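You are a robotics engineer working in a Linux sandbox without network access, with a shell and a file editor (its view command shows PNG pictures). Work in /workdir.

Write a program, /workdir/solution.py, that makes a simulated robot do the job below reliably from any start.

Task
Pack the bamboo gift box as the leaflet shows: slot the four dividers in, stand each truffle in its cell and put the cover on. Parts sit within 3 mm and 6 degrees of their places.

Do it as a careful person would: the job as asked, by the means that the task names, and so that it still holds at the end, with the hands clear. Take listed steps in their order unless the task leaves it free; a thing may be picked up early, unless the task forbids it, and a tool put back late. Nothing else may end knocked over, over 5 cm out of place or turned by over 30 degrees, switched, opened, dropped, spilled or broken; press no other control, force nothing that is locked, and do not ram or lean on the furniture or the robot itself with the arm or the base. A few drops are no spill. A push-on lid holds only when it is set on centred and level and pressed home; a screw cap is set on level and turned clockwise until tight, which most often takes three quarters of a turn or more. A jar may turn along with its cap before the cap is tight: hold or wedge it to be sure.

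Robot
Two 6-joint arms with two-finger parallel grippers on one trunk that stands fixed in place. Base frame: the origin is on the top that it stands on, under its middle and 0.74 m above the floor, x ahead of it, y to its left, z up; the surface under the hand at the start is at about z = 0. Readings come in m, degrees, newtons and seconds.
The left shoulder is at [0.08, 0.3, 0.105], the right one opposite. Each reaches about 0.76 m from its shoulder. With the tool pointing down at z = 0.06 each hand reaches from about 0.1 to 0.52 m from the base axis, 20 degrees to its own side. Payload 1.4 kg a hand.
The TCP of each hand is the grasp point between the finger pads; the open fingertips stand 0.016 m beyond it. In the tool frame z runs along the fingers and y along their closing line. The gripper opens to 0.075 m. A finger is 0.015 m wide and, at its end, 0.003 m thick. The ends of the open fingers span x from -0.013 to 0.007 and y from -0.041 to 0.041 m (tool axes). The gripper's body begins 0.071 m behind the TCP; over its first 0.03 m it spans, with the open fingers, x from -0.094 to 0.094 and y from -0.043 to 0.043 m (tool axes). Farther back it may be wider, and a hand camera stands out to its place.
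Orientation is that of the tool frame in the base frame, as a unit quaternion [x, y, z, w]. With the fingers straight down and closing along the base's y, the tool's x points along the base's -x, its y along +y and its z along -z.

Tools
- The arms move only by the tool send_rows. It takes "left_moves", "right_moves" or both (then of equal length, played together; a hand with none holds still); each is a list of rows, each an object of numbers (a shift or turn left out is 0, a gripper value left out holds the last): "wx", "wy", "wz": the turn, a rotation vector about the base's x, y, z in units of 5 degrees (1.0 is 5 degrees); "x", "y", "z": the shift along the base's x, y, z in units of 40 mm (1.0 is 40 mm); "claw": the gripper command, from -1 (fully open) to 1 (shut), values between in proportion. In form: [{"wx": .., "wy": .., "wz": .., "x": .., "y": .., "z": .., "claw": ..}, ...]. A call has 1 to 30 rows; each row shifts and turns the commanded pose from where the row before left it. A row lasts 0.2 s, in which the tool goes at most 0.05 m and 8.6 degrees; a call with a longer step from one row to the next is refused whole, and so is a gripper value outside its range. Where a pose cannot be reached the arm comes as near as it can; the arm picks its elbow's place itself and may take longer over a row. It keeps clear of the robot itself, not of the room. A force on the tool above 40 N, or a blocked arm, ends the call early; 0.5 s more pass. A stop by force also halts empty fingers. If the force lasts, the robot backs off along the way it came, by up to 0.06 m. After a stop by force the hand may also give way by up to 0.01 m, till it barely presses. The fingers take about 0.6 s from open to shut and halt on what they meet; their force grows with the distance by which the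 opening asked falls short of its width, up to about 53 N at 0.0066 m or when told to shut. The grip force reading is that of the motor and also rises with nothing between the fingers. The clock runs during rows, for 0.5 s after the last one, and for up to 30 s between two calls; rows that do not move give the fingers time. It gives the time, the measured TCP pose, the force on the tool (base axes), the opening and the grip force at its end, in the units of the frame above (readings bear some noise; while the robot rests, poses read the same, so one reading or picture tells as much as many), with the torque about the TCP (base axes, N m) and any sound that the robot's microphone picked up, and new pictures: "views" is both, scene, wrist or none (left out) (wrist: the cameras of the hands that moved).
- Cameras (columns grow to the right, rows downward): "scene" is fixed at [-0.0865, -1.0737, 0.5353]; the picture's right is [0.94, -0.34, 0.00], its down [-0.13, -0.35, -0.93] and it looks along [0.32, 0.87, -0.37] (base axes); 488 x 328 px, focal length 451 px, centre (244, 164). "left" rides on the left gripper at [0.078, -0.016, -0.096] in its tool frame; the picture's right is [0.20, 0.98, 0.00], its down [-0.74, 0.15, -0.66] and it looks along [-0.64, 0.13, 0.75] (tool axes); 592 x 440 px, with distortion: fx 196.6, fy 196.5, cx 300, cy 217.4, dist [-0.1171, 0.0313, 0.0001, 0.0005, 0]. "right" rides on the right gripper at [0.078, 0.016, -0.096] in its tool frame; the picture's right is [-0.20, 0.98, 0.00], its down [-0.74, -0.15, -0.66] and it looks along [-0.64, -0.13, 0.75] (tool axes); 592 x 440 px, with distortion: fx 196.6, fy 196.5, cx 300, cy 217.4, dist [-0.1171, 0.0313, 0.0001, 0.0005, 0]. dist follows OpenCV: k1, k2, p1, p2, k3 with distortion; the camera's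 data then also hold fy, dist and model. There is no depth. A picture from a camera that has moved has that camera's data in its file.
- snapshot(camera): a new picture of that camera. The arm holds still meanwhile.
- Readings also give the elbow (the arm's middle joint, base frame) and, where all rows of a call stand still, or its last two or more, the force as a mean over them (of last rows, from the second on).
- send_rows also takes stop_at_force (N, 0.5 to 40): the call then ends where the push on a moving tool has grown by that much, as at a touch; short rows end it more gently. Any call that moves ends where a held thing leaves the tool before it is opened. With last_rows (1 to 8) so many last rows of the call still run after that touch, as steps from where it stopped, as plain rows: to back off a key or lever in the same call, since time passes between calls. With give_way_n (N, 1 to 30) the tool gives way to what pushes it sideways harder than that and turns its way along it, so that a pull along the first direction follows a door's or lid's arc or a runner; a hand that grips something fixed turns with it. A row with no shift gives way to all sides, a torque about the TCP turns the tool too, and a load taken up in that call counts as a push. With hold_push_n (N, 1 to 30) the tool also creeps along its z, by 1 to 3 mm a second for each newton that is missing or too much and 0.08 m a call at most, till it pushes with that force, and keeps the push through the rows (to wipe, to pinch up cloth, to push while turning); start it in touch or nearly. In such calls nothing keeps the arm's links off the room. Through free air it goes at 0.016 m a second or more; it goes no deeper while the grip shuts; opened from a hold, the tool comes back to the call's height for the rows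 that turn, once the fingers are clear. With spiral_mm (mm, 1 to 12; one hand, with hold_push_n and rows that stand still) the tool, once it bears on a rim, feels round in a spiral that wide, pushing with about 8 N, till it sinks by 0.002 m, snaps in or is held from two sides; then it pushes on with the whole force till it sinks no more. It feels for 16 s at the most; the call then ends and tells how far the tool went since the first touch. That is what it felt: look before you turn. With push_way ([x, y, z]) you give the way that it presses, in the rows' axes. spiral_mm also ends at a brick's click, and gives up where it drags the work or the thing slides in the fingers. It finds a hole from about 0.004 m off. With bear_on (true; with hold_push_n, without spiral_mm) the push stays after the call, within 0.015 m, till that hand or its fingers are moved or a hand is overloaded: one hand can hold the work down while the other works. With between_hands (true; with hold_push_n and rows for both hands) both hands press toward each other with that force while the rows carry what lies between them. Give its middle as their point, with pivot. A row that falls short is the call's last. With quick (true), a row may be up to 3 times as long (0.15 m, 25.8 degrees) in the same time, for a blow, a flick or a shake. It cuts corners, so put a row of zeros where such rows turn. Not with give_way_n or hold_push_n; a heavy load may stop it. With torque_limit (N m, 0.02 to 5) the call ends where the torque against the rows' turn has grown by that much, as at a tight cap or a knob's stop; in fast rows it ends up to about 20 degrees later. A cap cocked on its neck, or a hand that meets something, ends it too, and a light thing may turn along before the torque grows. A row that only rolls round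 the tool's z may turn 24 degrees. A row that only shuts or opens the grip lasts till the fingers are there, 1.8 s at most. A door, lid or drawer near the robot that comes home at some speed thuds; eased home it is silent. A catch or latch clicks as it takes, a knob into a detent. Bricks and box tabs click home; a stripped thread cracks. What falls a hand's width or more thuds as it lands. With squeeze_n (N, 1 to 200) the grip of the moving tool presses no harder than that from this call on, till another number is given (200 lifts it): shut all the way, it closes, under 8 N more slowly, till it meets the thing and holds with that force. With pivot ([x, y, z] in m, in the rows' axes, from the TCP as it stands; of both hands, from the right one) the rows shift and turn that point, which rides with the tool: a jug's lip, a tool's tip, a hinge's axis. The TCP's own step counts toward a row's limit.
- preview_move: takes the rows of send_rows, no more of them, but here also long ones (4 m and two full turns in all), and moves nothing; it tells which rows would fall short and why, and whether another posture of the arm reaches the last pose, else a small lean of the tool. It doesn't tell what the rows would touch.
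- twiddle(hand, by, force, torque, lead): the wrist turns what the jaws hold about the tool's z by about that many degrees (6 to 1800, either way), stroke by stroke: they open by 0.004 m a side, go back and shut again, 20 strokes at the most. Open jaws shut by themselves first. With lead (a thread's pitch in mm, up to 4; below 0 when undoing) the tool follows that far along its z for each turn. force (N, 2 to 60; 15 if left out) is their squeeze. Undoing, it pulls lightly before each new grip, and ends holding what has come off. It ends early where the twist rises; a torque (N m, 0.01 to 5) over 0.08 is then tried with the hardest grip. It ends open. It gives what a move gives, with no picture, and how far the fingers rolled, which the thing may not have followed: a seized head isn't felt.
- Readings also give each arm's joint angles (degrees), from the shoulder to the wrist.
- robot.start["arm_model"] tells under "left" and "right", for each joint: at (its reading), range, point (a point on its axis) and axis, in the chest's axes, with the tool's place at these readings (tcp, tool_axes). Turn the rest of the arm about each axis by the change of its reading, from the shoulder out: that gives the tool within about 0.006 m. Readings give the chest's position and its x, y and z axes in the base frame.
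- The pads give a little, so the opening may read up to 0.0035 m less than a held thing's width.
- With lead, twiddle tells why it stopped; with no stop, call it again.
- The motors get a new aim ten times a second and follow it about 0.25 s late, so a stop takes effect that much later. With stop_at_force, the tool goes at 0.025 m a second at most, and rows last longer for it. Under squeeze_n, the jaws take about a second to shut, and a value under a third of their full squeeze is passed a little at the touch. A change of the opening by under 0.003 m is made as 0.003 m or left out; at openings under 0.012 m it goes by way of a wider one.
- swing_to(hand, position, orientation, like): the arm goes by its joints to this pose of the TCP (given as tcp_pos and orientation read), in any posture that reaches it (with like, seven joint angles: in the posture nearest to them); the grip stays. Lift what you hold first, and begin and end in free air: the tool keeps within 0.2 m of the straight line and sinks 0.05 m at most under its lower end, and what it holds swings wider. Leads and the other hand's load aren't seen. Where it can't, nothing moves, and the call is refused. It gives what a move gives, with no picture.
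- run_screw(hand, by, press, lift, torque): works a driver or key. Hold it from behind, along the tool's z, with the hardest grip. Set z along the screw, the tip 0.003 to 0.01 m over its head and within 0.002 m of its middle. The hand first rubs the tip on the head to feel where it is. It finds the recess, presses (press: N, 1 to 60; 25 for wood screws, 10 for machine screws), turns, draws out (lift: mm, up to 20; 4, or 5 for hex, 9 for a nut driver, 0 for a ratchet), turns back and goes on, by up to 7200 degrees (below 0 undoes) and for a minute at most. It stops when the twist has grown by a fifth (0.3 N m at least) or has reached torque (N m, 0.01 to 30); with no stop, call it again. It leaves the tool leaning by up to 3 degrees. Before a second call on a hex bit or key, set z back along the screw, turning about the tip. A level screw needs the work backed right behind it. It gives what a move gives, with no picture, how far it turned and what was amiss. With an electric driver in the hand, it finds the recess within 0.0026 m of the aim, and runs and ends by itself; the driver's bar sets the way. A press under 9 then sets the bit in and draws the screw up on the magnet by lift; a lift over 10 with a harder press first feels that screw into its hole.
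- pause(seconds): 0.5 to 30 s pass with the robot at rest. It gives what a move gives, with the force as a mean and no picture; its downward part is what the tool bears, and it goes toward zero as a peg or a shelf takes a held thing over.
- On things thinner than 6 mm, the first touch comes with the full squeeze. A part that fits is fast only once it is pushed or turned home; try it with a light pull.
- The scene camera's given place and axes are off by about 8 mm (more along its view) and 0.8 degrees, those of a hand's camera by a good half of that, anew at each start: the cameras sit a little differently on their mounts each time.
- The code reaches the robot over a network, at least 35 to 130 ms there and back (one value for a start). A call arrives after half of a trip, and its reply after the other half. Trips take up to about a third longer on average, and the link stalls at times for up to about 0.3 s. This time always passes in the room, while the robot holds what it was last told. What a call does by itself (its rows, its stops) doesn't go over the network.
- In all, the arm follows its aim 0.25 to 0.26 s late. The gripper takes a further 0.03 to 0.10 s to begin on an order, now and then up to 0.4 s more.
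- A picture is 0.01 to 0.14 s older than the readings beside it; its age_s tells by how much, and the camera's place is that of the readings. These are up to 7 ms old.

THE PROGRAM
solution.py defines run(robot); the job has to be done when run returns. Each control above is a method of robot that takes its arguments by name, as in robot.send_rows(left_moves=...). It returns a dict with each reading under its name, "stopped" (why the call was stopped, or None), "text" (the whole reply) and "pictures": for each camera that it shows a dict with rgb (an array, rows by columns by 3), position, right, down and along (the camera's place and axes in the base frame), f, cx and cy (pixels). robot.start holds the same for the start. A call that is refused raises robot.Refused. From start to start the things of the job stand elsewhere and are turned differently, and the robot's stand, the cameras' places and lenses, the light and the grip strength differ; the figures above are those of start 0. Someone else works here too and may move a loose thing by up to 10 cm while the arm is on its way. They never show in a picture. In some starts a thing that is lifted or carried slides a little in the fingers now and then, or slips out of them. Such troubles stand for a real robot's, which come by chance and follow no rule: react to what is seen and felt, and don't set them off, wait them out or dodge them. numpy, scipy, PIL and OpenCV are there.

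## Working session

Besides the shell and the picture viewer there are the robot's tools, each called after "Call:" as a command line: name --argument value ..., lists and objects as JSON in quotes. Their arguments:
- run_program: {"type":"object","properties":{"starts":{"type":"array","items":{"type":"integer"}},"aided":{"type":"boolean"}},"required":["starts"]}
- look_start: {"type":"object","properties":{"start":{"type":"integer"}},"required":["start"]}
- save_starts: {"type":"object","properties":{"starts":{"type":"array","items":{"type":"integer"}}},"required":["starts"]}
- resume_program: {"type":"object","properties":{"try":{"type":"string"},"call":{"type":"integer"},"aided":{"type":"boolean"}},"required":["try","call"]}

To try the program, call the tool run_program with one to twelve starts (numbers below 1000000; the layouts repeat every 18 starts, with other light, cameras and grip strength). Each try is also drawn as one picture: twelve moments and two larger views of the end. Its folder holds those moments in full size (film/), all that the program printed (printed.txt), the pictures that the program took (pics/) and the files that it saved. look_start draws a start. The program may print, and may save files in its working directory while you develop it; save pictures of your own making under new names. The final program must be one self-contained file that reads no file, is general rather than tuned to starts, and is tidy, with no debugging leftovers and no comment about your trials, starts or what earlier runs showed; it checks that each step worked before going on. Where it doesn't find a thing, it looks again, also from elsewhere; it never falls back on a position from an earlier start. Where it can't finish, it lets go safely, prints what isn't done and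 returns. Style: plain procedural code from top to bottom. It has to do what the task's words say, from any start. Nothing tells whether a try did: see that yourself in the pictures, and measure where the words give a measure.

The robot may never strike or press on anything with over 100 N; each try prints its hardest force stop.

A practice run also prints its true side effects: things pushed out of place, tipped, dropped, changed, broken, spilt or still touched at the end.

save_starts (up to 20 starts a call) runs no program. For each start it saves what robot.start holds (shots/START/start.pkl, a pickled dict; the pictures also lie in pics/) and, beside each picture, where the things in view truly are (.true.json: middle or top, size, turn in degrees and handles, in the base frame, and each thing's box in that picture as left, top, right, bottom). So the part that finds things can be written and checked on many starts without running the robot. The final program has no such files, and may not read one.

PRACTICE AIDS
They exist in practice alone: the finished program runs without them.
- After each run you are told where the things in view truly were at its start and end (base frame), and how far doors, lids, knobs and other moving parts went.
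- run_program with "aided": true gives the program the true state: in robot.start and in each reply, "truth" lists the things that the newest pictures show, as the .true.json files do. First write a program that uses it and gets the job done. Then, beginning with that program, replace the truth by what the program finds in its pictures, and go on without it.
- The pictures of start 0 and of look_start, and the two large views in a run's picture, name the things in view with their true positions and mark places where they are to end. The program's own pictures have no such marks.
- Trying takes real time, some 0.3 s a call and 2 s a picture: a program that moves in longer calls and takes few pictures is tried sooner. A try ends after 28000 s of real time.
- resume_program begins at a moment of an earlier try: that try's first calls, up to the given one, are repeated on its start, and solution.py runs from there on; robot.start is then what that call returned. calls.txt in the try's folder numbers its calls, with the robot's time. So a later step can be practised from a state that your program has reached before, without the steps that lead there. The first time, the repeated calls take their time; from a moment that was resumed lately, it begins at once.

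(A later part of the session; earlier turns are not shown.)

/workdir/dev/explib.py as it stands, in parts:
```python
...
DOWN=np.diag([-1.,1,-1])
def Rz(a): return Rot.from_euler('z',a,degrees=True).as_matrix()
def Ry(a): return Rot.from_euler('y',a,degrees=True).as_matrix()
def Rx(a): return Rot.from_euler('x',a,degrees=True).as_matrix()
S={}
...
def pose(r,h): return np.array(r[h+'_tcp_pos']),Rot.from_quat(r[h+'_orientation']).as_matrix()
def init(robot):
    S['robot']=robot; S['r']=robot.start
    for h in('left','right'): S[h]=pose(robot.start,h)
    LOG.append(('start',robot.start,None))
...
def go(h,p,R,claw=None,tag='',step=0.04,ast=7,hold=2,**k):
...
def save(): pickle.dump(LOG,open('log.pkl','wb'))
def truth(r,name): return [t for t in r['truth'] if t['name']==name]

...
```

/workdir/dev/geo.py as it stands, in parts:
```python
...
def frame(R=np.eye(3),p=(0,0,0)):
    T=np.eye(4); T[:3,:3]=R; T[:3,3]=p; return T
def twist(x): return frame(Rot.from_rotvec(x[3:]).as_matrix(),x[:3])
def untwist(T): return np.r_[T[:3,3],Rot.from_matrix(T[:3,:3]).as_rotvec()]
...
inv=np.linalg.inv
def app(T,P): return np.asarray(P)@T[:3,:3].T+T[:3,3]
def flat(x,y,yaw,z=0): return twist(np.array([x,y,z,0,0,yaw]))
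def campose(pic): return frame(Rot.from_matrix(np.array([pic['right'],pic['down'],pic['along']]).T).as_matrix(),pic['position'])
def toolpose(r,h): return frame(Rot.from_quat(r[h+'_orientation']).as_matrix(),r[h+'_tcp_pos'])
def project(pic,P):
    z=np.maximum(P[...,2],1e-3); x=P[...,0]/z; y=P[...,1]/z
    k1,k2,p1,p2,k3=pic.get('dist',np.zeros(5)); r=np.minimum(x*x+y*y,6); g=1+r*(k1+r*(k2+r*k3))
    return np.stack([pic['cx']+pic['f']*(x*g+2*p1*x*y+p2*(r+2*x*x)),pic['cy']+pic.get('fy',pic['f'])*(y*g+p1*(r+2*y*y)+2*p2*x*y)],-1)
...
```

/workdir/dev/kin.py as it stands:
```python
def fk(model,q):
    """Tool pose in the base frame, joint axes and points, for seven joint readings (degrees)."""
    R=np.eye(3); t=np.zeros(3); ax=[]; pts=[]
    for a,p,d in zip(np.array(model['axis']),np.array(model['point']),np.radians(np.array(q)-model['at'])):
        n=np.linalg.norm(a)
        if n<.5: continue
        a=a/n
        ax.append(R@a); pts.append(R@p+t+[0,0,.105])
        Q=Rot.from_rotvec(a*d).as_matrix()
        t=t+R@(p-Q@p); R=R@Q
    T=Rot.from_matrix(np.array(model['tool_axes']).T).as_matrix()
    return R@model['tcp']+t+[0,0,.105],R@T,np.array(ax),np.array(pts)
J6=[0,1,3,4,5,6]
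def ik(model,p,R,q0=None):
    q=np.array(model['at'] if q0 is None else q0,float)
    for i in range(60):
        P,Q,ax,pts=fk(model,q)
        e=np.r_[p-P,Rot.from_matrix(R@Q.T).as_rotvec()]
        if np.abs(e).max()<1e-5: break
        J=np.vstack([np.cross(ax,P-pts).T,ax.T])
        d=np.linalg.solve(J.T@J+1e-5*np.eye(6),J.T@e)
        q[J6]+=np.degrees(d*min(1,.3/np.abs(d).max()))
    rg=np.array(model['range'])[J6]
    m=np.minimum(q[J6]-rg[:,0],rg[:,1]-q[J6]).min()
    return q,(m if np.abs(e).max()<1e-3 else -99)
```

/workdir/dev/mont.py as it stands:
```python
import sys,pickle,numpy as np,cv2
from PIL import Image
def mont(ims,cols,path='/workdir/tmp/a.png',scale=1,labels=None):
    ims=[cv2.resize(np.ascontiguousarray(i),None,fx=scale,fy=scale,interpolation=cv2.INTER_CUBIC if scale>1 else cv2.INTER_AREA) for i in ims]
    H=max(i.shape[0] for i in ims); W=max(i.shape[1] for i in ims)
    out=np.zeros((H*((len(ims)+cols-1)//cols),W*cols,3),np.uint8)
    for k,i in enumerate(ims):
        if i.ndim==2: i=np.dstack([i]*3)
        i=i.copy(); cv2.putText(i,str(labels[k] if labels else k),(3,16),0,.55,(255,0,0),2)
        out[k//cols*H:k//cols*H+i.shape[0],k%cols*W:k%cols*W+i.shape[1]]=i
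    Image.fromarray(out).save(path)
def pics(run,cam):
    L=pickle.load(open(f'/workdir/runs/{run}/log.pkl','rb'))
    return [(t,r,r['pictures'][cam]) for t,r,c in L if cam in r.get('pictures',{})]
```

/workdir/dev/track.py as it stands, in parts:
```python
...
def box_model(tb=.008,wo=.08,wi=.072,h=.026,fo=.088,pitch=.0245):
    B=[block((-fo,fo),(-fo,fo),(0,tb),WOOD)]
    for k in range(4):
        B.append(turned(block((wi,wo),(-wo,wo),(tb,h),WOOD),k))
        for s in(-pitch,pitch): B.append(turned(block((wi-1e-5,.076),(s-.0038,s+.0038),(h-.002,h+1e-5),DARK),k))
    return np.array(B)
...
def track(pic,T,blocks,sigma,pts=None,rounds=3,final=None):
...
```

View /workdir/tmp/a.png

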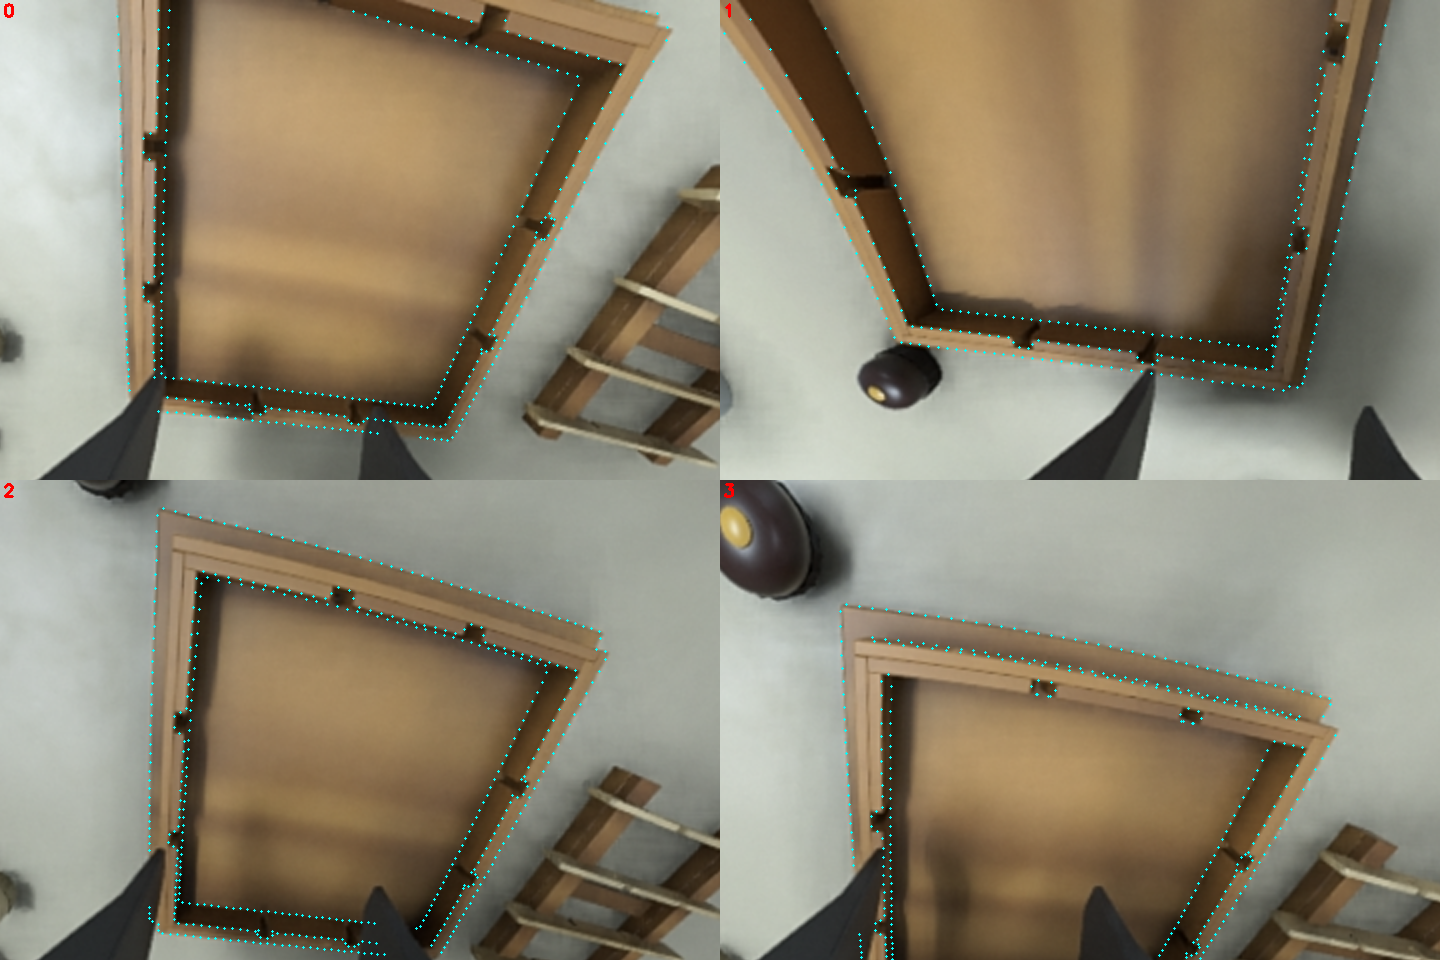

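```bash
cd /workdir; cat > tmp/t2.py <<'E'
import sys,time; sys.path.insert(0,'/workdir/dev')
from mont import *; from track import *
exec(open('/workdir/dev/kin.py').read())
P=pics('004_start4','left'); M=box_model(); obs=[]
AM=P[0][1]['arm_model']['left']
X0=np.mean([inv(toolpose(r,'left'))@campose(p) for t,r,p in P],0); X0=frame(Rot.from_matrix(X0[:3,:3]).as_matrix(),X0[:3,3]); print(X0)
for i in [0,1,3,4,5,6,7,8,9,10,11,12,13,14,15,16,17,19,20,21,22,23,24,31]:
    p=P[i][2]; B=flat(.323,.081,np.radians(1)) if i<2 else flat(.255,.127,np.radians(2))
    Tr=toolpose(P[i][1],"left"); j=np.radians(P[i][1]["left_joint angles"][0]); T=inv(frame(p=Tr[:3,3])@twist(np.r_[0,0,0,np.sin(j)*.063,np.cos(j)*.063,0])@frame(p=-Tr[:3,3])@campose(p))@B
    T,q,info=track(p,T,M,[.008,.008,.006,.02,.02,.02]); 
    Tr=campose(p)@inv(X0); qq=ik(AM,Tr[:3,3],Tr[:3,:3],P[i][1]['left_joint angles'])[0]
    obs.append((i,T,info,qq,B))
pickle.dump((obs,AM,X0),open('tmp/obs.pkl','wb'))
E
python3 tmp/t2.py
cat > tmp/t3.py <<'E'
import sys,time; sys.path.insert(0,'/workdir/dev')
from track import *
exec(open('/workdir/dev/kin.py').read())
obs,AM,X0=pickle.load(open('tmp/obs.pkl','rb'))
def grav(q):
    P,Q,ax,pts=fk(AM,q)
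    coms=[pts[1],(pts[1]+pts[2])/2,(pts[2]+pts[3])/2,pts[4],pts[5],P-Q[:,2]*.11]; m=[0,1.4,1.0,.45,.4,.7]
    return np.array([sum(np.cross(coms[k]-pts[j],[0,0,-9.81*m[k]])@ax[j] for k in range(j,6)) for j in range(6)])
G=[grav(o[3]) for o in obs]
names={'off':(6,.05),'he':(6,np.r_[[.004]*3,[.007]*3]),'comp':(6,.02),'gain':(6,.03),'base':(6,np.r_[[.004]*3,[.01]*3]),'box':(3,np.r_[.0004,.0004,.005]),'len':(3,.003)}
def fit(use,verbose=False):
    sl={};k=0;sg=[]
    for u in use: sl[u]=slice(k,k+names[u][0]); k+=names[u][0]; sg+=list(np.ones(names[u][0])*names[u][1])
    sg=np.array(sg)
    def errs(x):
        g=lambda u:(x*sg)[sl[u]] if u in sl else np.zeros(names[u][0]); out=[]
        for (i,T,info,q,B),tau in zip(obs,G):
            qq=q.copy(); qq[J6]+=np.degrees(g('off')+g('comp')*tau)+g('gain')*(q-AM['at'])[J6]
            p,R,_,_=fk(AM,qq); C=twist(g('base'))@frame(R,p)@twist(g('he'))@X0
            out.append(untwist(inv(T)@inv(C)@B@(flat(*g('box')) if i>1 else np.eye(4))))
        return out
    W=[np.linalg.cholesky(inv(inv(o[2]+np.eye(6))+np.diag(np.r_[[.0003]*3,[.001]*3]**2))).T for o in obs]
    s=least_squares(lambda x:np.r_[np.concatenate([w@e for w,e in zip(W,errs(x))]),x],np.zeros(k),loss='soft_l1',f_scale=2)
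    E=np.array(errs(s.x)); print(use,'cost %.0f'%s.cost,'rms',np.sqrt((E**2).mean(0))*[1e3,1e3,1e3,57,57,57])
    for u in use: print('    ',u,(s.x*sg)[sl[u]]*([1e3,1e3,1e3,57.3,57.3,57.3] if u in('he','base') else 57.3 if u in('off','comp') else 1e3))
    if verbose:
        for o,e,g in zip(obs,E,G): print(o[0],(e*[1e3,1e3,1e3,57,57,57]).round(1),o[3][J6].round(),g.round(1))
fit(['off','he','box'])
fit(['off','he','box','comp'],1)
fit(['off','he','box','comp','gain'])
fit(['off','he','box','comp','base'])
E
python3 tmp/t3.py
```

```text
[[ 0.202 -0.738 -0.643  0.078]
 [ 0.979  0.152  0.132 -0.015]
 [ 0.    -0.657  0.754 -0.097]
 [ 0.     0.     0.     1.   ]]
['off', 'he', 'box'] cost 363 rms [2.877 1.063 1.44  0.515 0.538 0.241]
     off [-0.801  0.608  1.004  2.038 -0.755 -0.04 ]
     he [ 3.08  -2.388 -6.688 -0.128  0.15   0.018]
     box [-12.65   -0.508  22.327]
['off', 'he', 'box', 'comp'] cost 348 rms [3.226 0.951 1.497 0.484 0.477 0.213]
     off [-0.636  0.002 -0.286  2.527 -0.699 -0.076]
     he [ 3.543 -2.203 -3.807 -0.11   0.3    0.018]
     box [-13.332  -0.451  18.515]
     comp [ 0.     0.048  0.179  0.359  0.537 -0.274]
0 [10.3  1.2  4.8  1.  -0.6 -0. ] [ 0. 24. 77. 78. 89.  1.] [ 0.   8.4  5.  -0.1  0.  -0. ]
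1 [11.5 -0.9  0.4  0.1 -0.3 -0.4] [35. 24. 74. 82. 90. 35.] [ 0.   8.4  5.  -0.1  0.2 -0. ]
3 [ 0.2  0.5 -0.1  0.3 -0.4  0. ] [40. 26. 72. 82. 90. -4.] [ 0.   8.6  4.9 -0.1 -0.   0. ]
4 [ 0.4  0.6  0.5  0.3 -0.7  0.2] [41. 32. 74. 74. 90. -4.] [ 0.   9.4  4.9 -0.1 -0.   0. ]
5 [ 0.1  0.3 -0.3  0.6 -0.4  0.2] [ 45.  23.  88.  69.  90. -45.] [ 0.   8.3  5.  -0.1 -0.2 -0. ]
6 [ 0.3 -0.  -0.6  0.5 -0.5  0.2] [ 45.  22.  77.  80.  90. -45.] [ 0.   8.2  5.  -0.  -0.2  0. ]
7 [-0.2  0.3  0.   0.9 -0.7 -0. ] [ 47.  15.  92.  73.  90. -88.] [ 0.   7.4  5.2  0.2 -0.3 -0. ]
8 [ 0.3  0.5  0.4  0.4 -0.6  0.2] [ 49.  30.  82.  68.  90. -42.] [ 0.   9.2  5.  -0.  -0.2  0. ]
9 [ 0.1 -1.3 -0.6  0.6 -0.7 -0.2] [ 39.  -2. 115.  38.  87.  -5.] [ 0.   5.4  5.7  0.7 -0.   0. ]
10 [-0.8  0.7 -0.1  0.3 -0.7  0. ] [40.  8. 78. 72. 88. -5.] [ 0.   6.5  5.3  0.5 -0.  -0. ]
11 [ 0.4  0.1 -0.1  0.2 -0.3  0.1] [40. 31. 82. 82. 91. -4.] [ 0.   8.8  4.5 -0.5 -0.  -0. ]
12 [-0.7 -0.1  0.5  0.2 -0.5 -0.3] [32. 33. 79. 70. 90. 32.] [ 0.   9.4  4.9 -0.1  0.2  0. ]
13 [-0.1  0.7 -0.3  0.1 -0.5  0. ] [33. 18. 90. 72. 90. 78.] [ 0.   7.7  5.2  0.1  0.3 -0. ]
14 [-0.3  0.9 -0.7  0.3 -0.1  0.1] [41. 15. 98. 68. 90. 42.] [ 0.   7.1  4.9 -0.1  0.2  0. ]
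15 [-0.1  0.9 -1.2  0.4 -0.2 -0.1] [ 44.  11. 108.  60.  90.  43.] [ 0.   6.5  4.8 -0.   0.2 -0. ]
16 [-1.8  1.3  3.   0.7 -0.5  0.4] [ -4.  -2. 107.  74.  90.  -4.] [ 0.   4.7  4.9 -0.1 -0.   0. ]
17 [-0.1 -0.9 -0.4 -0.2  0.1  0.1] [ -4.  -4. 124.  61.  90.  -4.] [ 0.   4.1  4.7 -0.1 -0.   0. ]
19 [ 0.5  1.4  2.7  1.1 -0.6  0.4] [-3. 23. 93. 72. 90. -4.] [ 0.   7.9  4.6 -0.4 -0.  -0. ]
20 [ 0.4 -0.4 -0.   0.1  0.   0.1] [  3.  -4. 114.  70.  91. -41.] [ 0.   4.4  5.  -0.1 -0.2  0. ]
21 [ 1.1 -0.6  0.   0.2 -0.3  0.2] [  7. -12. 116.  75.  90. -87.] [ 0.   3.5  5.2  0.2 -0.3  0. ]
22 [ 1.  -2.6 -1.2 -0.  -0.2  0.2] [  7. -10. 128.  62.  90. -87.] [ 0.   3.6  5.1  0.1 -0.3 -0. ]
23 [-0.3 -1.2  0.2  0.1 -0.2 -0.3] [  3.  -5. 116.  68.  90. -43.] [ 0.   4.3  5.  -0.  -0.2  0. ]
24 [-2.2  1.   2.9  0.6 -0.6  0.2] [ -4.  -2. 108.  74.  90.  -4.] [ 0.   4.6  4.9 -0.1 -0.   0. ]
31 [-0.3 -0.4 -0.8  0.3 -0.4 -0.2] [36. 25. 87. 69. 90. 36.] [ 0.   8.4  4.9 -0.1  0.2  0. ]
['off', 'he', 'box', 'comp', 'gain'] cost 299 rms [1.216 1.123 1.412 0.485 0.657 0.651]
     off [-0.688 -1.568  0.143  2.48  -0.797  0.208]
     he [ 2.809 -2.186 -5.959 -0.168  0.328  0.012]
     box [-6.577 -1.607 38.749]
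     comp [-0.     0.365 -0.134  0.273 -0.001 -0.219]
     gain [-23.469 -66.337  -0.56   -0.356   7.87   -1.702]
['off', 'he', 'box', 'comp', 'base'] cost 77 rms [0.744 1.082 1.029 0.412 0.236 0.216]
     off [-0.733  1.053  0.374  2.873 -0.828  0.022]
     he [ 3.342 -1.698 -3.861 -0.043  0.325  0.012]
     box [-0.957 -0.66   9.34 ]
     comp [ 0.    -0.01  -0.     0.396  0.439 -0.082]
     base [11.861  2.703 -3.814  0.125 -1.014 -0.731]
```

```bash
cd /workdir; cat > dev/e3.py <<'E'
def run(robot):
    init(robot)
    rng=np.random.default_rng(1)
    try:
        for h,sg in(('left',1),('right',-1)):
            M=robot.start['arm_model'][h]; pic=robot.start['pictures'][h]
            X=inv(toolpose(robot.start,h))@campose(pic); b=np.array(truth(robot.start,'bamboo gift box')[0]['centre'])
            n=0
            while n<22:
                p=np.r_[b[:2]+rng.uniform(-.16,.16,2),rng.uniform(.08,.17)]
                if not(.19<p[0]<.44) or p[1]*sg<-.07: continue
                az=np.degrees(np.arctan2(p[1]-.3*sg,p[0]-.06)); R=Rz(az)@Ry(rng.uniform(-28,12))@Rx(rng.uniform(-12,12))@Rz(rng.uniform(-100,100))@DOWN
                if ik(M,p,R)[1]<5: continue
                C=app(inv(frame(R,p)@X),b+np.array([[1,1,0],[1,-1,0],[-1,1,0],[-1,-1,0]])*.085); uv=project(pic,C)
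                if ((uv[:,0]>10)&(uv[:,0]<580)&(uv[:,1]>5)&(uv[:,1]<250)&(C[:,2]>.05)).sum()<3+(n%2): continue
                p0,R0=pose(S['r'],h); w=Rot.from_matrix(R@R0.T).as_rotvec()
                if np.linalg.norm(w)>1.7 or min(ik(M,p0+(p-p0)*f,Rot.from_rotvec(w*f).as_matrix()@R0)[1] for f in(.25,.5,.75))<3: continue
                r=go(h,p,R,tag='cal',views='wrist'); n+=1
                b=np.array(truth(r,'bamboo gift box')[0]['centre'])
            go(h,[.3,.3*sg,.12],DOWN,tag='home')
    finally: save()
E
cat dev/explib.py dev/kin.py dev/geo.py dev/e3.py > solution.py
```

```text
(no output)
```

Call:
run_program --starts '[6,3,12]' --aided true

```text
start 6: the program ran to its end; ended at 119 s after 46 calls; force stops 0; side effects: none; picture: runs/005_start6/film.png
truly, at the start (base frame, m): bamboo gift box middle [0.318, 0.065, 0.013], turned -90.0 degrees; notched divider middle [0.243, 0.256, 0.021], turned -91.0 degrees; notched divider middle [0.279, 0.256, 0.021], turned -91.0 degrees; notched divider middle [0.315, 0.256, 0.021], turned -91.0 degrees; notched divider middle [0.351, 0.255, 0.021], turned -91.0 degrees; dark chocolate truffle middle [0.122, 0.138, 0.014], turned 138.0 degrees; dark chocolate truffle middle [0.456, 0.107, 0.014], turned 167.0 degrees; dark chocolate truffle middle [0.487, -0.035, 0.014], turned -88.0 degrees; dark chocolate truffle middle [0.454, 0.03, 0.014], turned -1.0 degrees; white chocolate truffle middle [0.3, -0.216, 0.02], turned 148.0 degrees; white chocolate truffle middle [0.371, -0.278, 0.014], turned 15.0 degrees; white chocolate truffle middle [0.486, -0.137, 0.014], turned 163.0 degrees; white chocolate truffle middle [0.236, -0.165, 0.02], turned -102.0 degrees; pink chocolate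 truffle middle [0.35, -0.063, 0.02], turned -179.0 degrees; clear box cover middle [0.539, 0.411, 0.03], turned -20.0 degrees; divider stand middle [0.297, 0.256, 0.01], turned -91.0 degrees
truly, at the end (base frame, m): bamboo gift box middle [0.318, 0.065, 0.013], turned -90.0 degrees; notched divider middle [0.243, 0.256, 0.021], turned -91.0 degrees; notched divider middle [0.279, 0.256, 0.021], turned -91.0 degrees; notched divider middle [0.315, 0.256, 0.021], turned -91.0 degrees; notched divider middle [0.351, 0.255, 0.021], turned -91.0 degrees; dark chocolate truffle middle [0.122, 0.138, 0.014], turned 138.0 degrees; dark chocolate truffle middle [0.456, 0.107, 0.014], turned 167.0 degrees; dark chocolate truffle middle [0.487, -0.035, 0.014], turned -88.0 degrees; dark chocolate truffle middle [0.454, 0.03, 0.014], turned -1.0 degrees; white chocolate truffle middle [0.3, -0.216, 0.02], turned 148.0 degrees; white chocolate truffle middle [0.371, -0.278, 0.014], turned 15.0 degrees; white chocolate truffle middle [0.486, -0.137, 0.014], turned 163.0 degrees; white chocolate truffle middle [0.236, -0.165, 0.02], turned -102.0 degrees; pink chocolate truffle middle [0.35, -0.063, 0.02], turned -179.0 degrees; clear box cover middle [0.539, 0.411, 0.03], turned -20.0 degrees; divider stand middle [0.297, 0.256, 0.01], turned -91.0 degrees
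3.658 -0.027] [-0.73  0.26  1.09] F [1.4, 1.9, 2.1] w 0.075 0.1 J [38.2, 11.0, 0.0, 91.0, 64.2, 80.6, 0.3] None
cal right t 83.6 cmd [0.266 0.045 0.107] err [-2.027  1.775  1.314] [ 0.45  0.23 -0.03] F [-3.5, -5.0, -2.4] w 0.075 0.0 J [56.6, 23.0, 0.0, 80.4, 61.2, 89.8, 27.2] None
cal right t 86.8 cmd [ 0.21  -0.062  0.112] err [ 4.53   1.918 -1.558] [ 0.33  0.07 -1.09] F [2.1, 2.7, 0.5] w 0.075 0.1 J [60.1, -3.5, 0.0, 110.8, 58.3, 84.7, -42.6] None
cal right t 88.5 cmd [ 0.207 -0.062  0.112] err [-2.643 -2.07  -0.649] [-0.6   0.85  1.01] F [1.2, 2.7, 1.3] w 0.075 0.0 J [72.0, -6.7, 0.0, 116.1, 54.6, 103.7, -34.7] None
cal right t 90.3 cmd [0.273 0.063 0.109] err [2.872 3.508 0.387] [ 0.4  -1.4  -0.18] F [0.0, 1.2, 0.8] w 0.075 0.0 J [63.4, 21.8, 0.0, 83.0, 53.2, 92.5, -29.0] None
cal right t 92.6 cmd [ 0.277 -0.053  0.158] err [-0.01  -0.862 -1.479] [0.11 0.05 0.04] F [3.4, 3.0, 1.5] w 0.075 0.1 J [47.3, 8.8, 0.0, 87.2, 69.5, 86.0, -5.0] None
cal right t 96.0 cmd [ 0.369 -0.078  0.132] err [-2.079  0.948  3.703] [ 0.17 -0.14 -1.01] F [-1.0, -0.8, 1.0] w 0.075 0.1 J [42.0, 20.1, 0.0, 78.2, 78.2, 88.4, -90.7] None
cal right t 98.4 cmd [ 0.278 -0.007  0.141] err [-2.009 -2.622 -1.146] [-0.73  1.05  1.04] F [1.5, 3.5, 1.4] w 0.075 0.0 J [59.6, 13.3, 0.0, 86.5, 65.6, 94.1, -39.6] None
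cal right t 101.2 cmd [ 0.196 -0.087  0.134] err [ 2.555 -0.658 -1.509] [-0.66  0.21 -0.25] F [1.7, 2.4, 1.7] w 0.075 0.1 J [61.6, -18.3, 0.0, 119.4, 54.1, 102.8, 21.5] None
cal right t 103.5 cmd [ 0.292 -0.002  0.094] err [ 3.116  2.096 -0.015] [ 0.06 -1.18 -0.22] F [-3.5, -3.6, -2.5] w 0.075 0.2 J [49.9, 22.4, 0.0, 83.7, 65.3, 97.1, 50.9] None
cal right t 106.3 cmd [ 0.36  -0.029  0.11 ] err [-1.956  0.444  1.963] [-0.61 -0.39 -0.89] F [-4.6, -3.4, -1.6] w 0.075 0.0 J [41.1, 23.5, 0.0, 78.4, 62.0, 82.8, -16.3] None
cal right t 107.9 cmd [ 0.348 -0.029  0.152] err [-2.363 -1.362 -2.096] [-0.31  1.64  0.04] F [2.1, 3.2, 2.0] w 0.075 0.0 J [49.1, 12.6, 0.0, 86.8, 55.8, 98.4, -20.3] None
cal right t 111.8 cmd [0.2   0.04  0.107] err [1.161 2.873 1.655] [1.27 0.35 0.31] F [0.4, 1.9, 0.1] w 0.075 0.1 J [78.2, 6.6, 0.0, 105.4, 50.9, 98.7, -85.0] None
cal right t 115.2 cmd [ 0.26  -0.057  0.162] err [ 1.707 -1.02  -1.371] [-0.57 -0.39  0.86] F [-0.4, -0.2, -2.9] w 0.075 0.1 J [51.7, -2.0, 0.0, 98.9, 61.6, 85.1, -31.6] None
home right t 118.8 cmd [ 0.3  -0.3   0.12] err [-1.1  0.7  0.3] [ 0.92 -0.46  0.  ] F [-3.3, 0.7, -2.9] w 0.075 0.1 J [-0.4, 2.0, 0.0, 103.6, 74.1, 89.1, -0.4] None

start 3: the program ran to its end; ended at 119 s after 46 calls; force stops 0; side effects: none; picture: runs/005_start3/film.png
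truly, at the start (base frame, m): bamboo gift box middle [0.354, -0.019, 0.013], turned -89.0 degrees; notched divider middle [0.231, 0.199, 0.021], turned -98.0 degrees; notched divider middle [0.267, 0.194, 0.021], turned -98.0 degrees; notched divider middle [0.302, 0.189, 0.021], turned -98.0 degrees; notched divider middle [0.338, 0.184, 0.021], turned -98.0 degrees; dark chocolate truffle middle [0.47, -0.234, 0.014], turned 48.0 degrees; dark chocolate truffle middle [0.189, 0.033, 0.014], turned 21.0 degrees; dark chocolate truffle middle [0.328, -0.381, 0.013], turned -160.0 degrees; dark chocolate truffle middle [0.282, -0.313, 0.02], turned 46.0 degrees; white chocolate truffle middle [0.125, 0.029, 0.014], turned -109.0 degrees; white chocolate truffle middle [0.16, -0.295, 0.014], turned 8.0 degrees; white chocolate truffle middle [0.409, -0.409, 0.014], turned 22.0 degrees; white chocolate truffle middle [0.199, -0.142, 0.014], turned 12.0 degrees; pink chocolate truffle middle [0.281, -0.257, 0.02], turned -131.0 degrees; clear box cover middle [0.569, 0.282, 0.03], turned -57.0 degrees; slate board middle [0.333, -0.27, 0.003], turned -90.0 degrees
truly, at the end (base frame, m): bamboo gift box middle [0.354, -0.019, 0.013], turned -89.0 degrees; notched divider middle [0.231, 0.199, 0.021], turned -98.0 degrees; notched divider middle [0.267, 0.194, 0.021], turned -98.0 degrees; notched divider middle [0.302, 0.189, 0.021], turned -98.0 degrees; notched divider middle [0.338, 0.184, 0.021], turned -98.0 degrees; dark chocolate truffle middle [0.47, -0.234, 0.014], turned 48.0 degrees; dark chocolate truffle middle [0.189, 0.033, 0.014], turned 21.0 degrees; dark chocolate truffle middle [0.328, -0.381, 0.013], turned -160.0 degrees; dark chocolate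 truffle middle [0.282, -0.313, 0.02], turned 46.0 degrees; white chocolate truffle middle [0.125, 0.029, 0.014], turned -109.0 degrees; white chocolate truffle middle [0.16, -0.295, 0.014], turned 8.0 degrees; white chocolate truffle middle [0.409, -0.409, 0.014], turned 22.0 degrees; white chocolate truffle middle [0.199, -0.142, 0.014], turned 12.0 degrees; pink chocolate truffle middle [0.281, -0.257, 0.02], turned -131.0 degrees; clear box cover middle [0.569, 0.282, 0.03], turned -57.0 degrees; slate board middle [0.333, -0.27, 0.003], turned -90.0 degrees
] [-0.6   0.51  0.23] F [-1.2, -1.1, 0.7] w 0.075 0.0 J [35.0, 15.6, 0.0, 91.7, 48.7, 74.4, 59.0] None
cal right t 87.7 cmd [0.4   0.034 0.157] err [1.171 2.711 0.435] [ 1.17 -0.59  0.23] F [-4.6, -3.9, -2.3] w 0.075 0.1 J [38.1, 22.6, 0.0, 76.1, 55.1, 86.2, 88.9] None
cal right t 90.9 cmd [ 0.344 -0.151  0.13 ] err [ 2.946  0.742 -2.027] [-0.28 -0.63 -1.47] F [3.5, 2.4, 0.9] w 0.075 0.1 J [22.8, 6.5, 0.0, 96.9, 61.3, 81.4, 2.8] None
cal right t 92.6 cmd [ 0.2   -0.093  0.114] err [-4.608 -4.38   0.221] [-0.5   0.85  1.48] F [1.1, 1.5, 2.2] w 0.075 0.0 J [54.6, -23.5, 0.0, 127.3, 49.9, 97.1, 38.4] None
cal right t 94.4 cmd [ 0.302 -0.039  0.107] err [4.673 4.475 0.714] [ 0.43 -1.09 -1.11] F [-1.0, -0.8, -0.4] w 0.075 0.1 J [44.3, 13.1, 0.0, 93.6, 57.0, 90.9, 27.9] None
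cal right t 97.3 cmd [ 0.246 -0.146  0.112] err [-0.47   0.818 -0.158] [-0.28 -0.51 -0.35] F [1.9, 1.8, 0.6] w 0.075 0.0 J [43.7, -13.0, 0.0, 118.6, 60.1, 85.6, -41.7] None
cal right t 98.9 cmd [ 0.243 -0.146  0.112] err [-3.743 -1.87  -0.649] [-0.71  0.99  1.26] F [1.3, 1.5, 1.4] w 0.075 0.0 J [56.4, -15.3, 0.0, 123.0, 57.3, 104.6, -32.3] None
cal right t 100.9 cmd [ 0.37  -0.12   0.088] err [-0.538 -1.886 -0.795] [-0.78 -0.19 -0.44] F [-2.6, -2.1, -0.6] w 0.075 0.1 J [32.1, 5.3, 0.0, 108.8, 41.0, 88.4, -24.0] None
cal right t 104.7 cmd [ 0.267 -0.029  0.111] err [2.344 3.3   1.142] [ 0.39 -0.44 -0.3 ] F [2.6, 2.3, 2.0] w 0.075 0.2 J [47.6, -4.8, 0.0, 115.8, 44.7, 94.6, 84.0] None
cal right t 107.8 cmd [ 0.313 -0.137  0.158] err [ 1.09  -0.262  0.821] [ 0.14 -1.03 -0.99] F [-3.4, -0.9, -2.9] w 0.075 0.1 J [31.6, 2.1, 0.0, 94.0, 68.4, 86.8, -3.9] None
cal right t 110.2 cmd [ 0.373 -0.146  0.167] err [-1.914  0.774  0.275] [ 0.26  0.15 -0.13] F [-2.6, -1.8, -2.2] w 0.075 0.1 J [32.9, 12.6, 0.0, 80.9, 75.2, 91.7, -50.2] None
cal right t 112.2 cmd [ 0.261 -0.016  0.109] err [-0.566 -3.462 -0.075] [-1.09 -0.06  1.18] F [-1.8, -2.9, -0.4] w 0.075 0.0 J [58.2, 21.8, 0.0, 81.8, 74.1, 88.9, -35.0] None
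cal right t 113.8 cmd [ 0.314 -0.091  0.141] err [-2.709  0.878  0.554] [ 0.58  0.87 -0.65] F [3.6, 3.0, 1.9] w 0.075 0.1 J [46.6, 5.3, 0.0, 95.7, 63.8, 94.3, -36.9] None
cal right t 116.7 cmd [ 0.232 -0.171  0.134] err [5.255 3.042 0.491] [-0.28 -0.63  0.92] F [0.9, 2.5, 2.5] w 0.075 0.0 J [42.3, -26.6, 0.0, 124.3, 56.5, 103.3, 21.5] None
home right t 118.7 cmd [ 0.3  -0.3   0.12] err [-0.7 -2.5 -3.2] [-1.26 -0.11 -1.15] F [-2.4, -0.7, -1.8] w 0.075 0.1 J [0.1, 2.4, 0.0, 104.0, 73.5, 91.3, 1.2] None

start 12: the program ran to its end; ended at 125 s after 46 calls; force stops 0; side effects: none; picture: runs/005_start12/film.png
truly, at the start (base frame, m): bamboo gift box middle [0.248, 0.07, 0.013], turned -170.0 degrees; notched divider middle [0.192, 0.301, 0.021], turned -78.0 degrees; notched divider middle [0.228, 0.309, 0.021], turned -78.0 degrees; notched divider middle [0.263, 0.316, 0.021], turned -78.0 degrees; notched divider middle [0.298, 0.323, 0.021], turned -78.0 degrees; dark chocolate truffle middle [0.187, -0.164, 0.014], turned -163.0 degrees; dark chocolate truffle middle [0.394, 0.168, 0.014], turned 41.0 degrees; dark chocolate truffle middle [0.309, -0.305, 0.014], turned -18.0 degrees; dark chocolate truffle middle [0.467, -0.075, 0.014], turned -68.0 degrees; white chocolate truffle middle [0.335, -0.367, 0.014], turned 82.0 degrees; white chocolate truffle middle [0.468, -0.126, 0.014], turned 82.0 degrees; white chocolate truffle middle [0.438, 0.081, 0.014], turned 125.0 degrees; white chocolate truffle middle [0.17, -0.082, 0.014], turned 127.0 degrees; pink chocolate truffle middle [0.339, -0.198, 0.02], turned -156.0 degrees; clear box cover middle [0.573, 0.37, 0.03], turned 131.0 degrees; divider stand middle [0.245,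 0.312, 0.01], turned -78.0 degrees
truly, at the end (base frame, m): bamboo gift box middle [0.248, 0.07, 0.013], turned -170.0 degrees; notched divider middle [0.192, 0.301, 0.021], turned -78.0 degrees; notched divider middle [0.228, 0.309, 0.021], turned -78.0 degrees; notched divider middle [0.263, 0.316, 0.021], turned -78.0 degrees; notched divider middle [0.298, 0.323, 0.021], turned -78.0 degrees; dark chocolate truffle middle [0.187, -0.164, 0.014], turned -163.0 degrees; dark chocolate truffle middle [0.394, 0.168, 0.014], turned 41.0 degrees; dark chocolate truffle middle [0.309, -0.305, 0.014], turned -18.0 degrees; dark chocolate truffle middle [0.467, -0.075, 0.014], turned -68.0 degrees; white chocolate truffle middle [0.335, -0.367, 0.014], turned 82.0 degrees; white chocolate truffle middle [0.468, -0.126, 0.014], turned 82.0 degrees; white chocolate truffle middle [0.438, 0.081, 0.014], turned 125.0 degrees; white chocolate truffle middle [0.17, -0.082, 0.014], turned 127.0 degrees; pink chocolate truffle middle [0.339, -0.198, 0.02], turned -156.0 degrees; clear box cover middle [0.573, 0.37, 0.03], turned 131.0 degrees; divider stand middle [0.245, 0.312, 0.01], turned -78.0 degrees
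-3.284  0.606] [-0.72 -0.25 -1.25] F [2.0, 3.5, 1.1] w 0.075 0.1 J [50.8, 0.9, 0.0, 109.7, 54.3, 86.2, -21.7] None
cal right t 90.0 cmd [ 0.258 -0.032  0.107] err [ 0.95   2.844 -0.572] [ 1.01 -0.45  1.16] F [-3.8, -2.8, -1.7] w 0.075 0.1 J [49.8, 21.0, 0.0, 83.7, 73.7, 89.9, 30.6] None
cal right t 91.7 cmd [0.25  0.045 0.139] err [-0.538 -0.405  1.067] [ 0.34  0.37 -0.98] F [-2.8, -5.0, -2.3] w 0.075 0.0 J [62.3, 28.5, 0.0, 64.4, 77.9, 99.6, 26.5] None
cal right t 95.4 cmd [ 0.28  -0.05   0.114] err [ 0.444 -2.915 -1.043] [-0.01 -0.73 -0.35] F [2.9, 3.0, 1.2] w 0.075 0.1 J [50.0, -1.0, 0.0, 109.0, 54.2, 79.2, -74.5] None
cal right t 98.6 cmd [ 0.217 -0.062  0.157] err [0.163 3.243 0.427] [ 0.28 -0.09  1.22] F [-1.1, -4.0, -2.7] w 0.075 0.1 J [61.9, 5.5, 0.0, 90.9, 75.3, 100.7, 8.5] None
cal right t 101.7 cmd [0.276 0.046 0.126] err [ 1.057 -2.238 -0.926] [ 0.28 -0.46 -1.2 ] F [-2.3, -4.6, -2.3] w 0.075 0.0 J [60.3, 22.9, 0.0, 76.5, 67.8, 83.5, -58.6] None
cal right t 104.7 cmd [0.23  0.015 0.125] err [-2.11   0.382 -0.283] [-0.15  0.63  1.  ] F [2.0, 2.5, 0.4] w 0.075 0.0 J [61.8, 9.0, 0.0, 94.9, 55.5, 89.8, 0.1] None
cal right t 106.5 cmd [ 0.294 -0.088  0.138] err [ 0.909  5.903 -0.586] [ 1.13 -0.22 -0.66] F [2.7, 3.1, 1.1] w 0.075 0.1 J [48.5, 4.9, 0.0, 96.7, 62.4, 97.4, -14.0] None
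cal right t 108.3 cmd [ 0.313 -0.079  0.165] err [ 2.648 -4.317  1.435] [-0.93 -1.02  0.66] F [-0.6, -0.8, -1.5] w 0.075 0.0 J [36.3, 6.2, 0.0, 88.8, 66.0, 80.5, -5.8] None
cal right t 110.9 cmd [0.224 0.045 0.102] err [-1.238  0.328  0.211] [ 0.67 -0.22 -0.09] F [0.6, 1.1, 1.3] w 0.075 0.1 J [58.4, 29.4, 0.0, 72.8, 77.9, 88.6, 60.3] None
cal right t 114.5 cmd [ 0.301 -0.055  0.123] err [-1.863 -1.065  1.158] [-0.72  0.58 -1.17] F [1.5, 5.2, 1.5] w 0.075 0.0 J [55.6, 2.0, 0.0, 105.7, 48.7, 104.5, -24.2] None
cal right t 116.5 cmd [0.265 0.044 0.154] err [ 3.332 -2.049 -0.308] [ 1.06 -0.84 -0.11] F [-2.6, -5.9, -2.9] w 0.075 0.1 J [65.0, 29.1, 0.0, 61.5, 79.9, 96.5, -36.6] None
cal right t 118.4 cmd [0.21  0.046 0.153] err [-4.445 -0.957 -1.162] [-1.39  0.14 -0.05] F [1.6, 5.4, 2.1] w 0.075 0.1 J [73.1, 16.6, 0.0, 79.5, 71.5, 91.1, -55.3] None
cal right t 120.3 cmd [ 0.304 -0.044  0.139] err [ 1.19  -0.138  0.789] [-0.03  0.09 -0.23] F [2.0, 2.5, 1.6] w 0.075 0.0 J [49.0, 0.8, 0.0, 102.1, 56.0, 81.5, -75.6] None
home right t 125.1 cmd [ 0.3  -0.3   0.12] err [ 2.   4.9 -1.5] [ 0.   -1.26  1.26] F [-3.2, -0.8, -1.9] w 0.075 0.0 J [1.1, 1.9, 0.0, 104.0, 72.9, 90.0, -0.2] None
```

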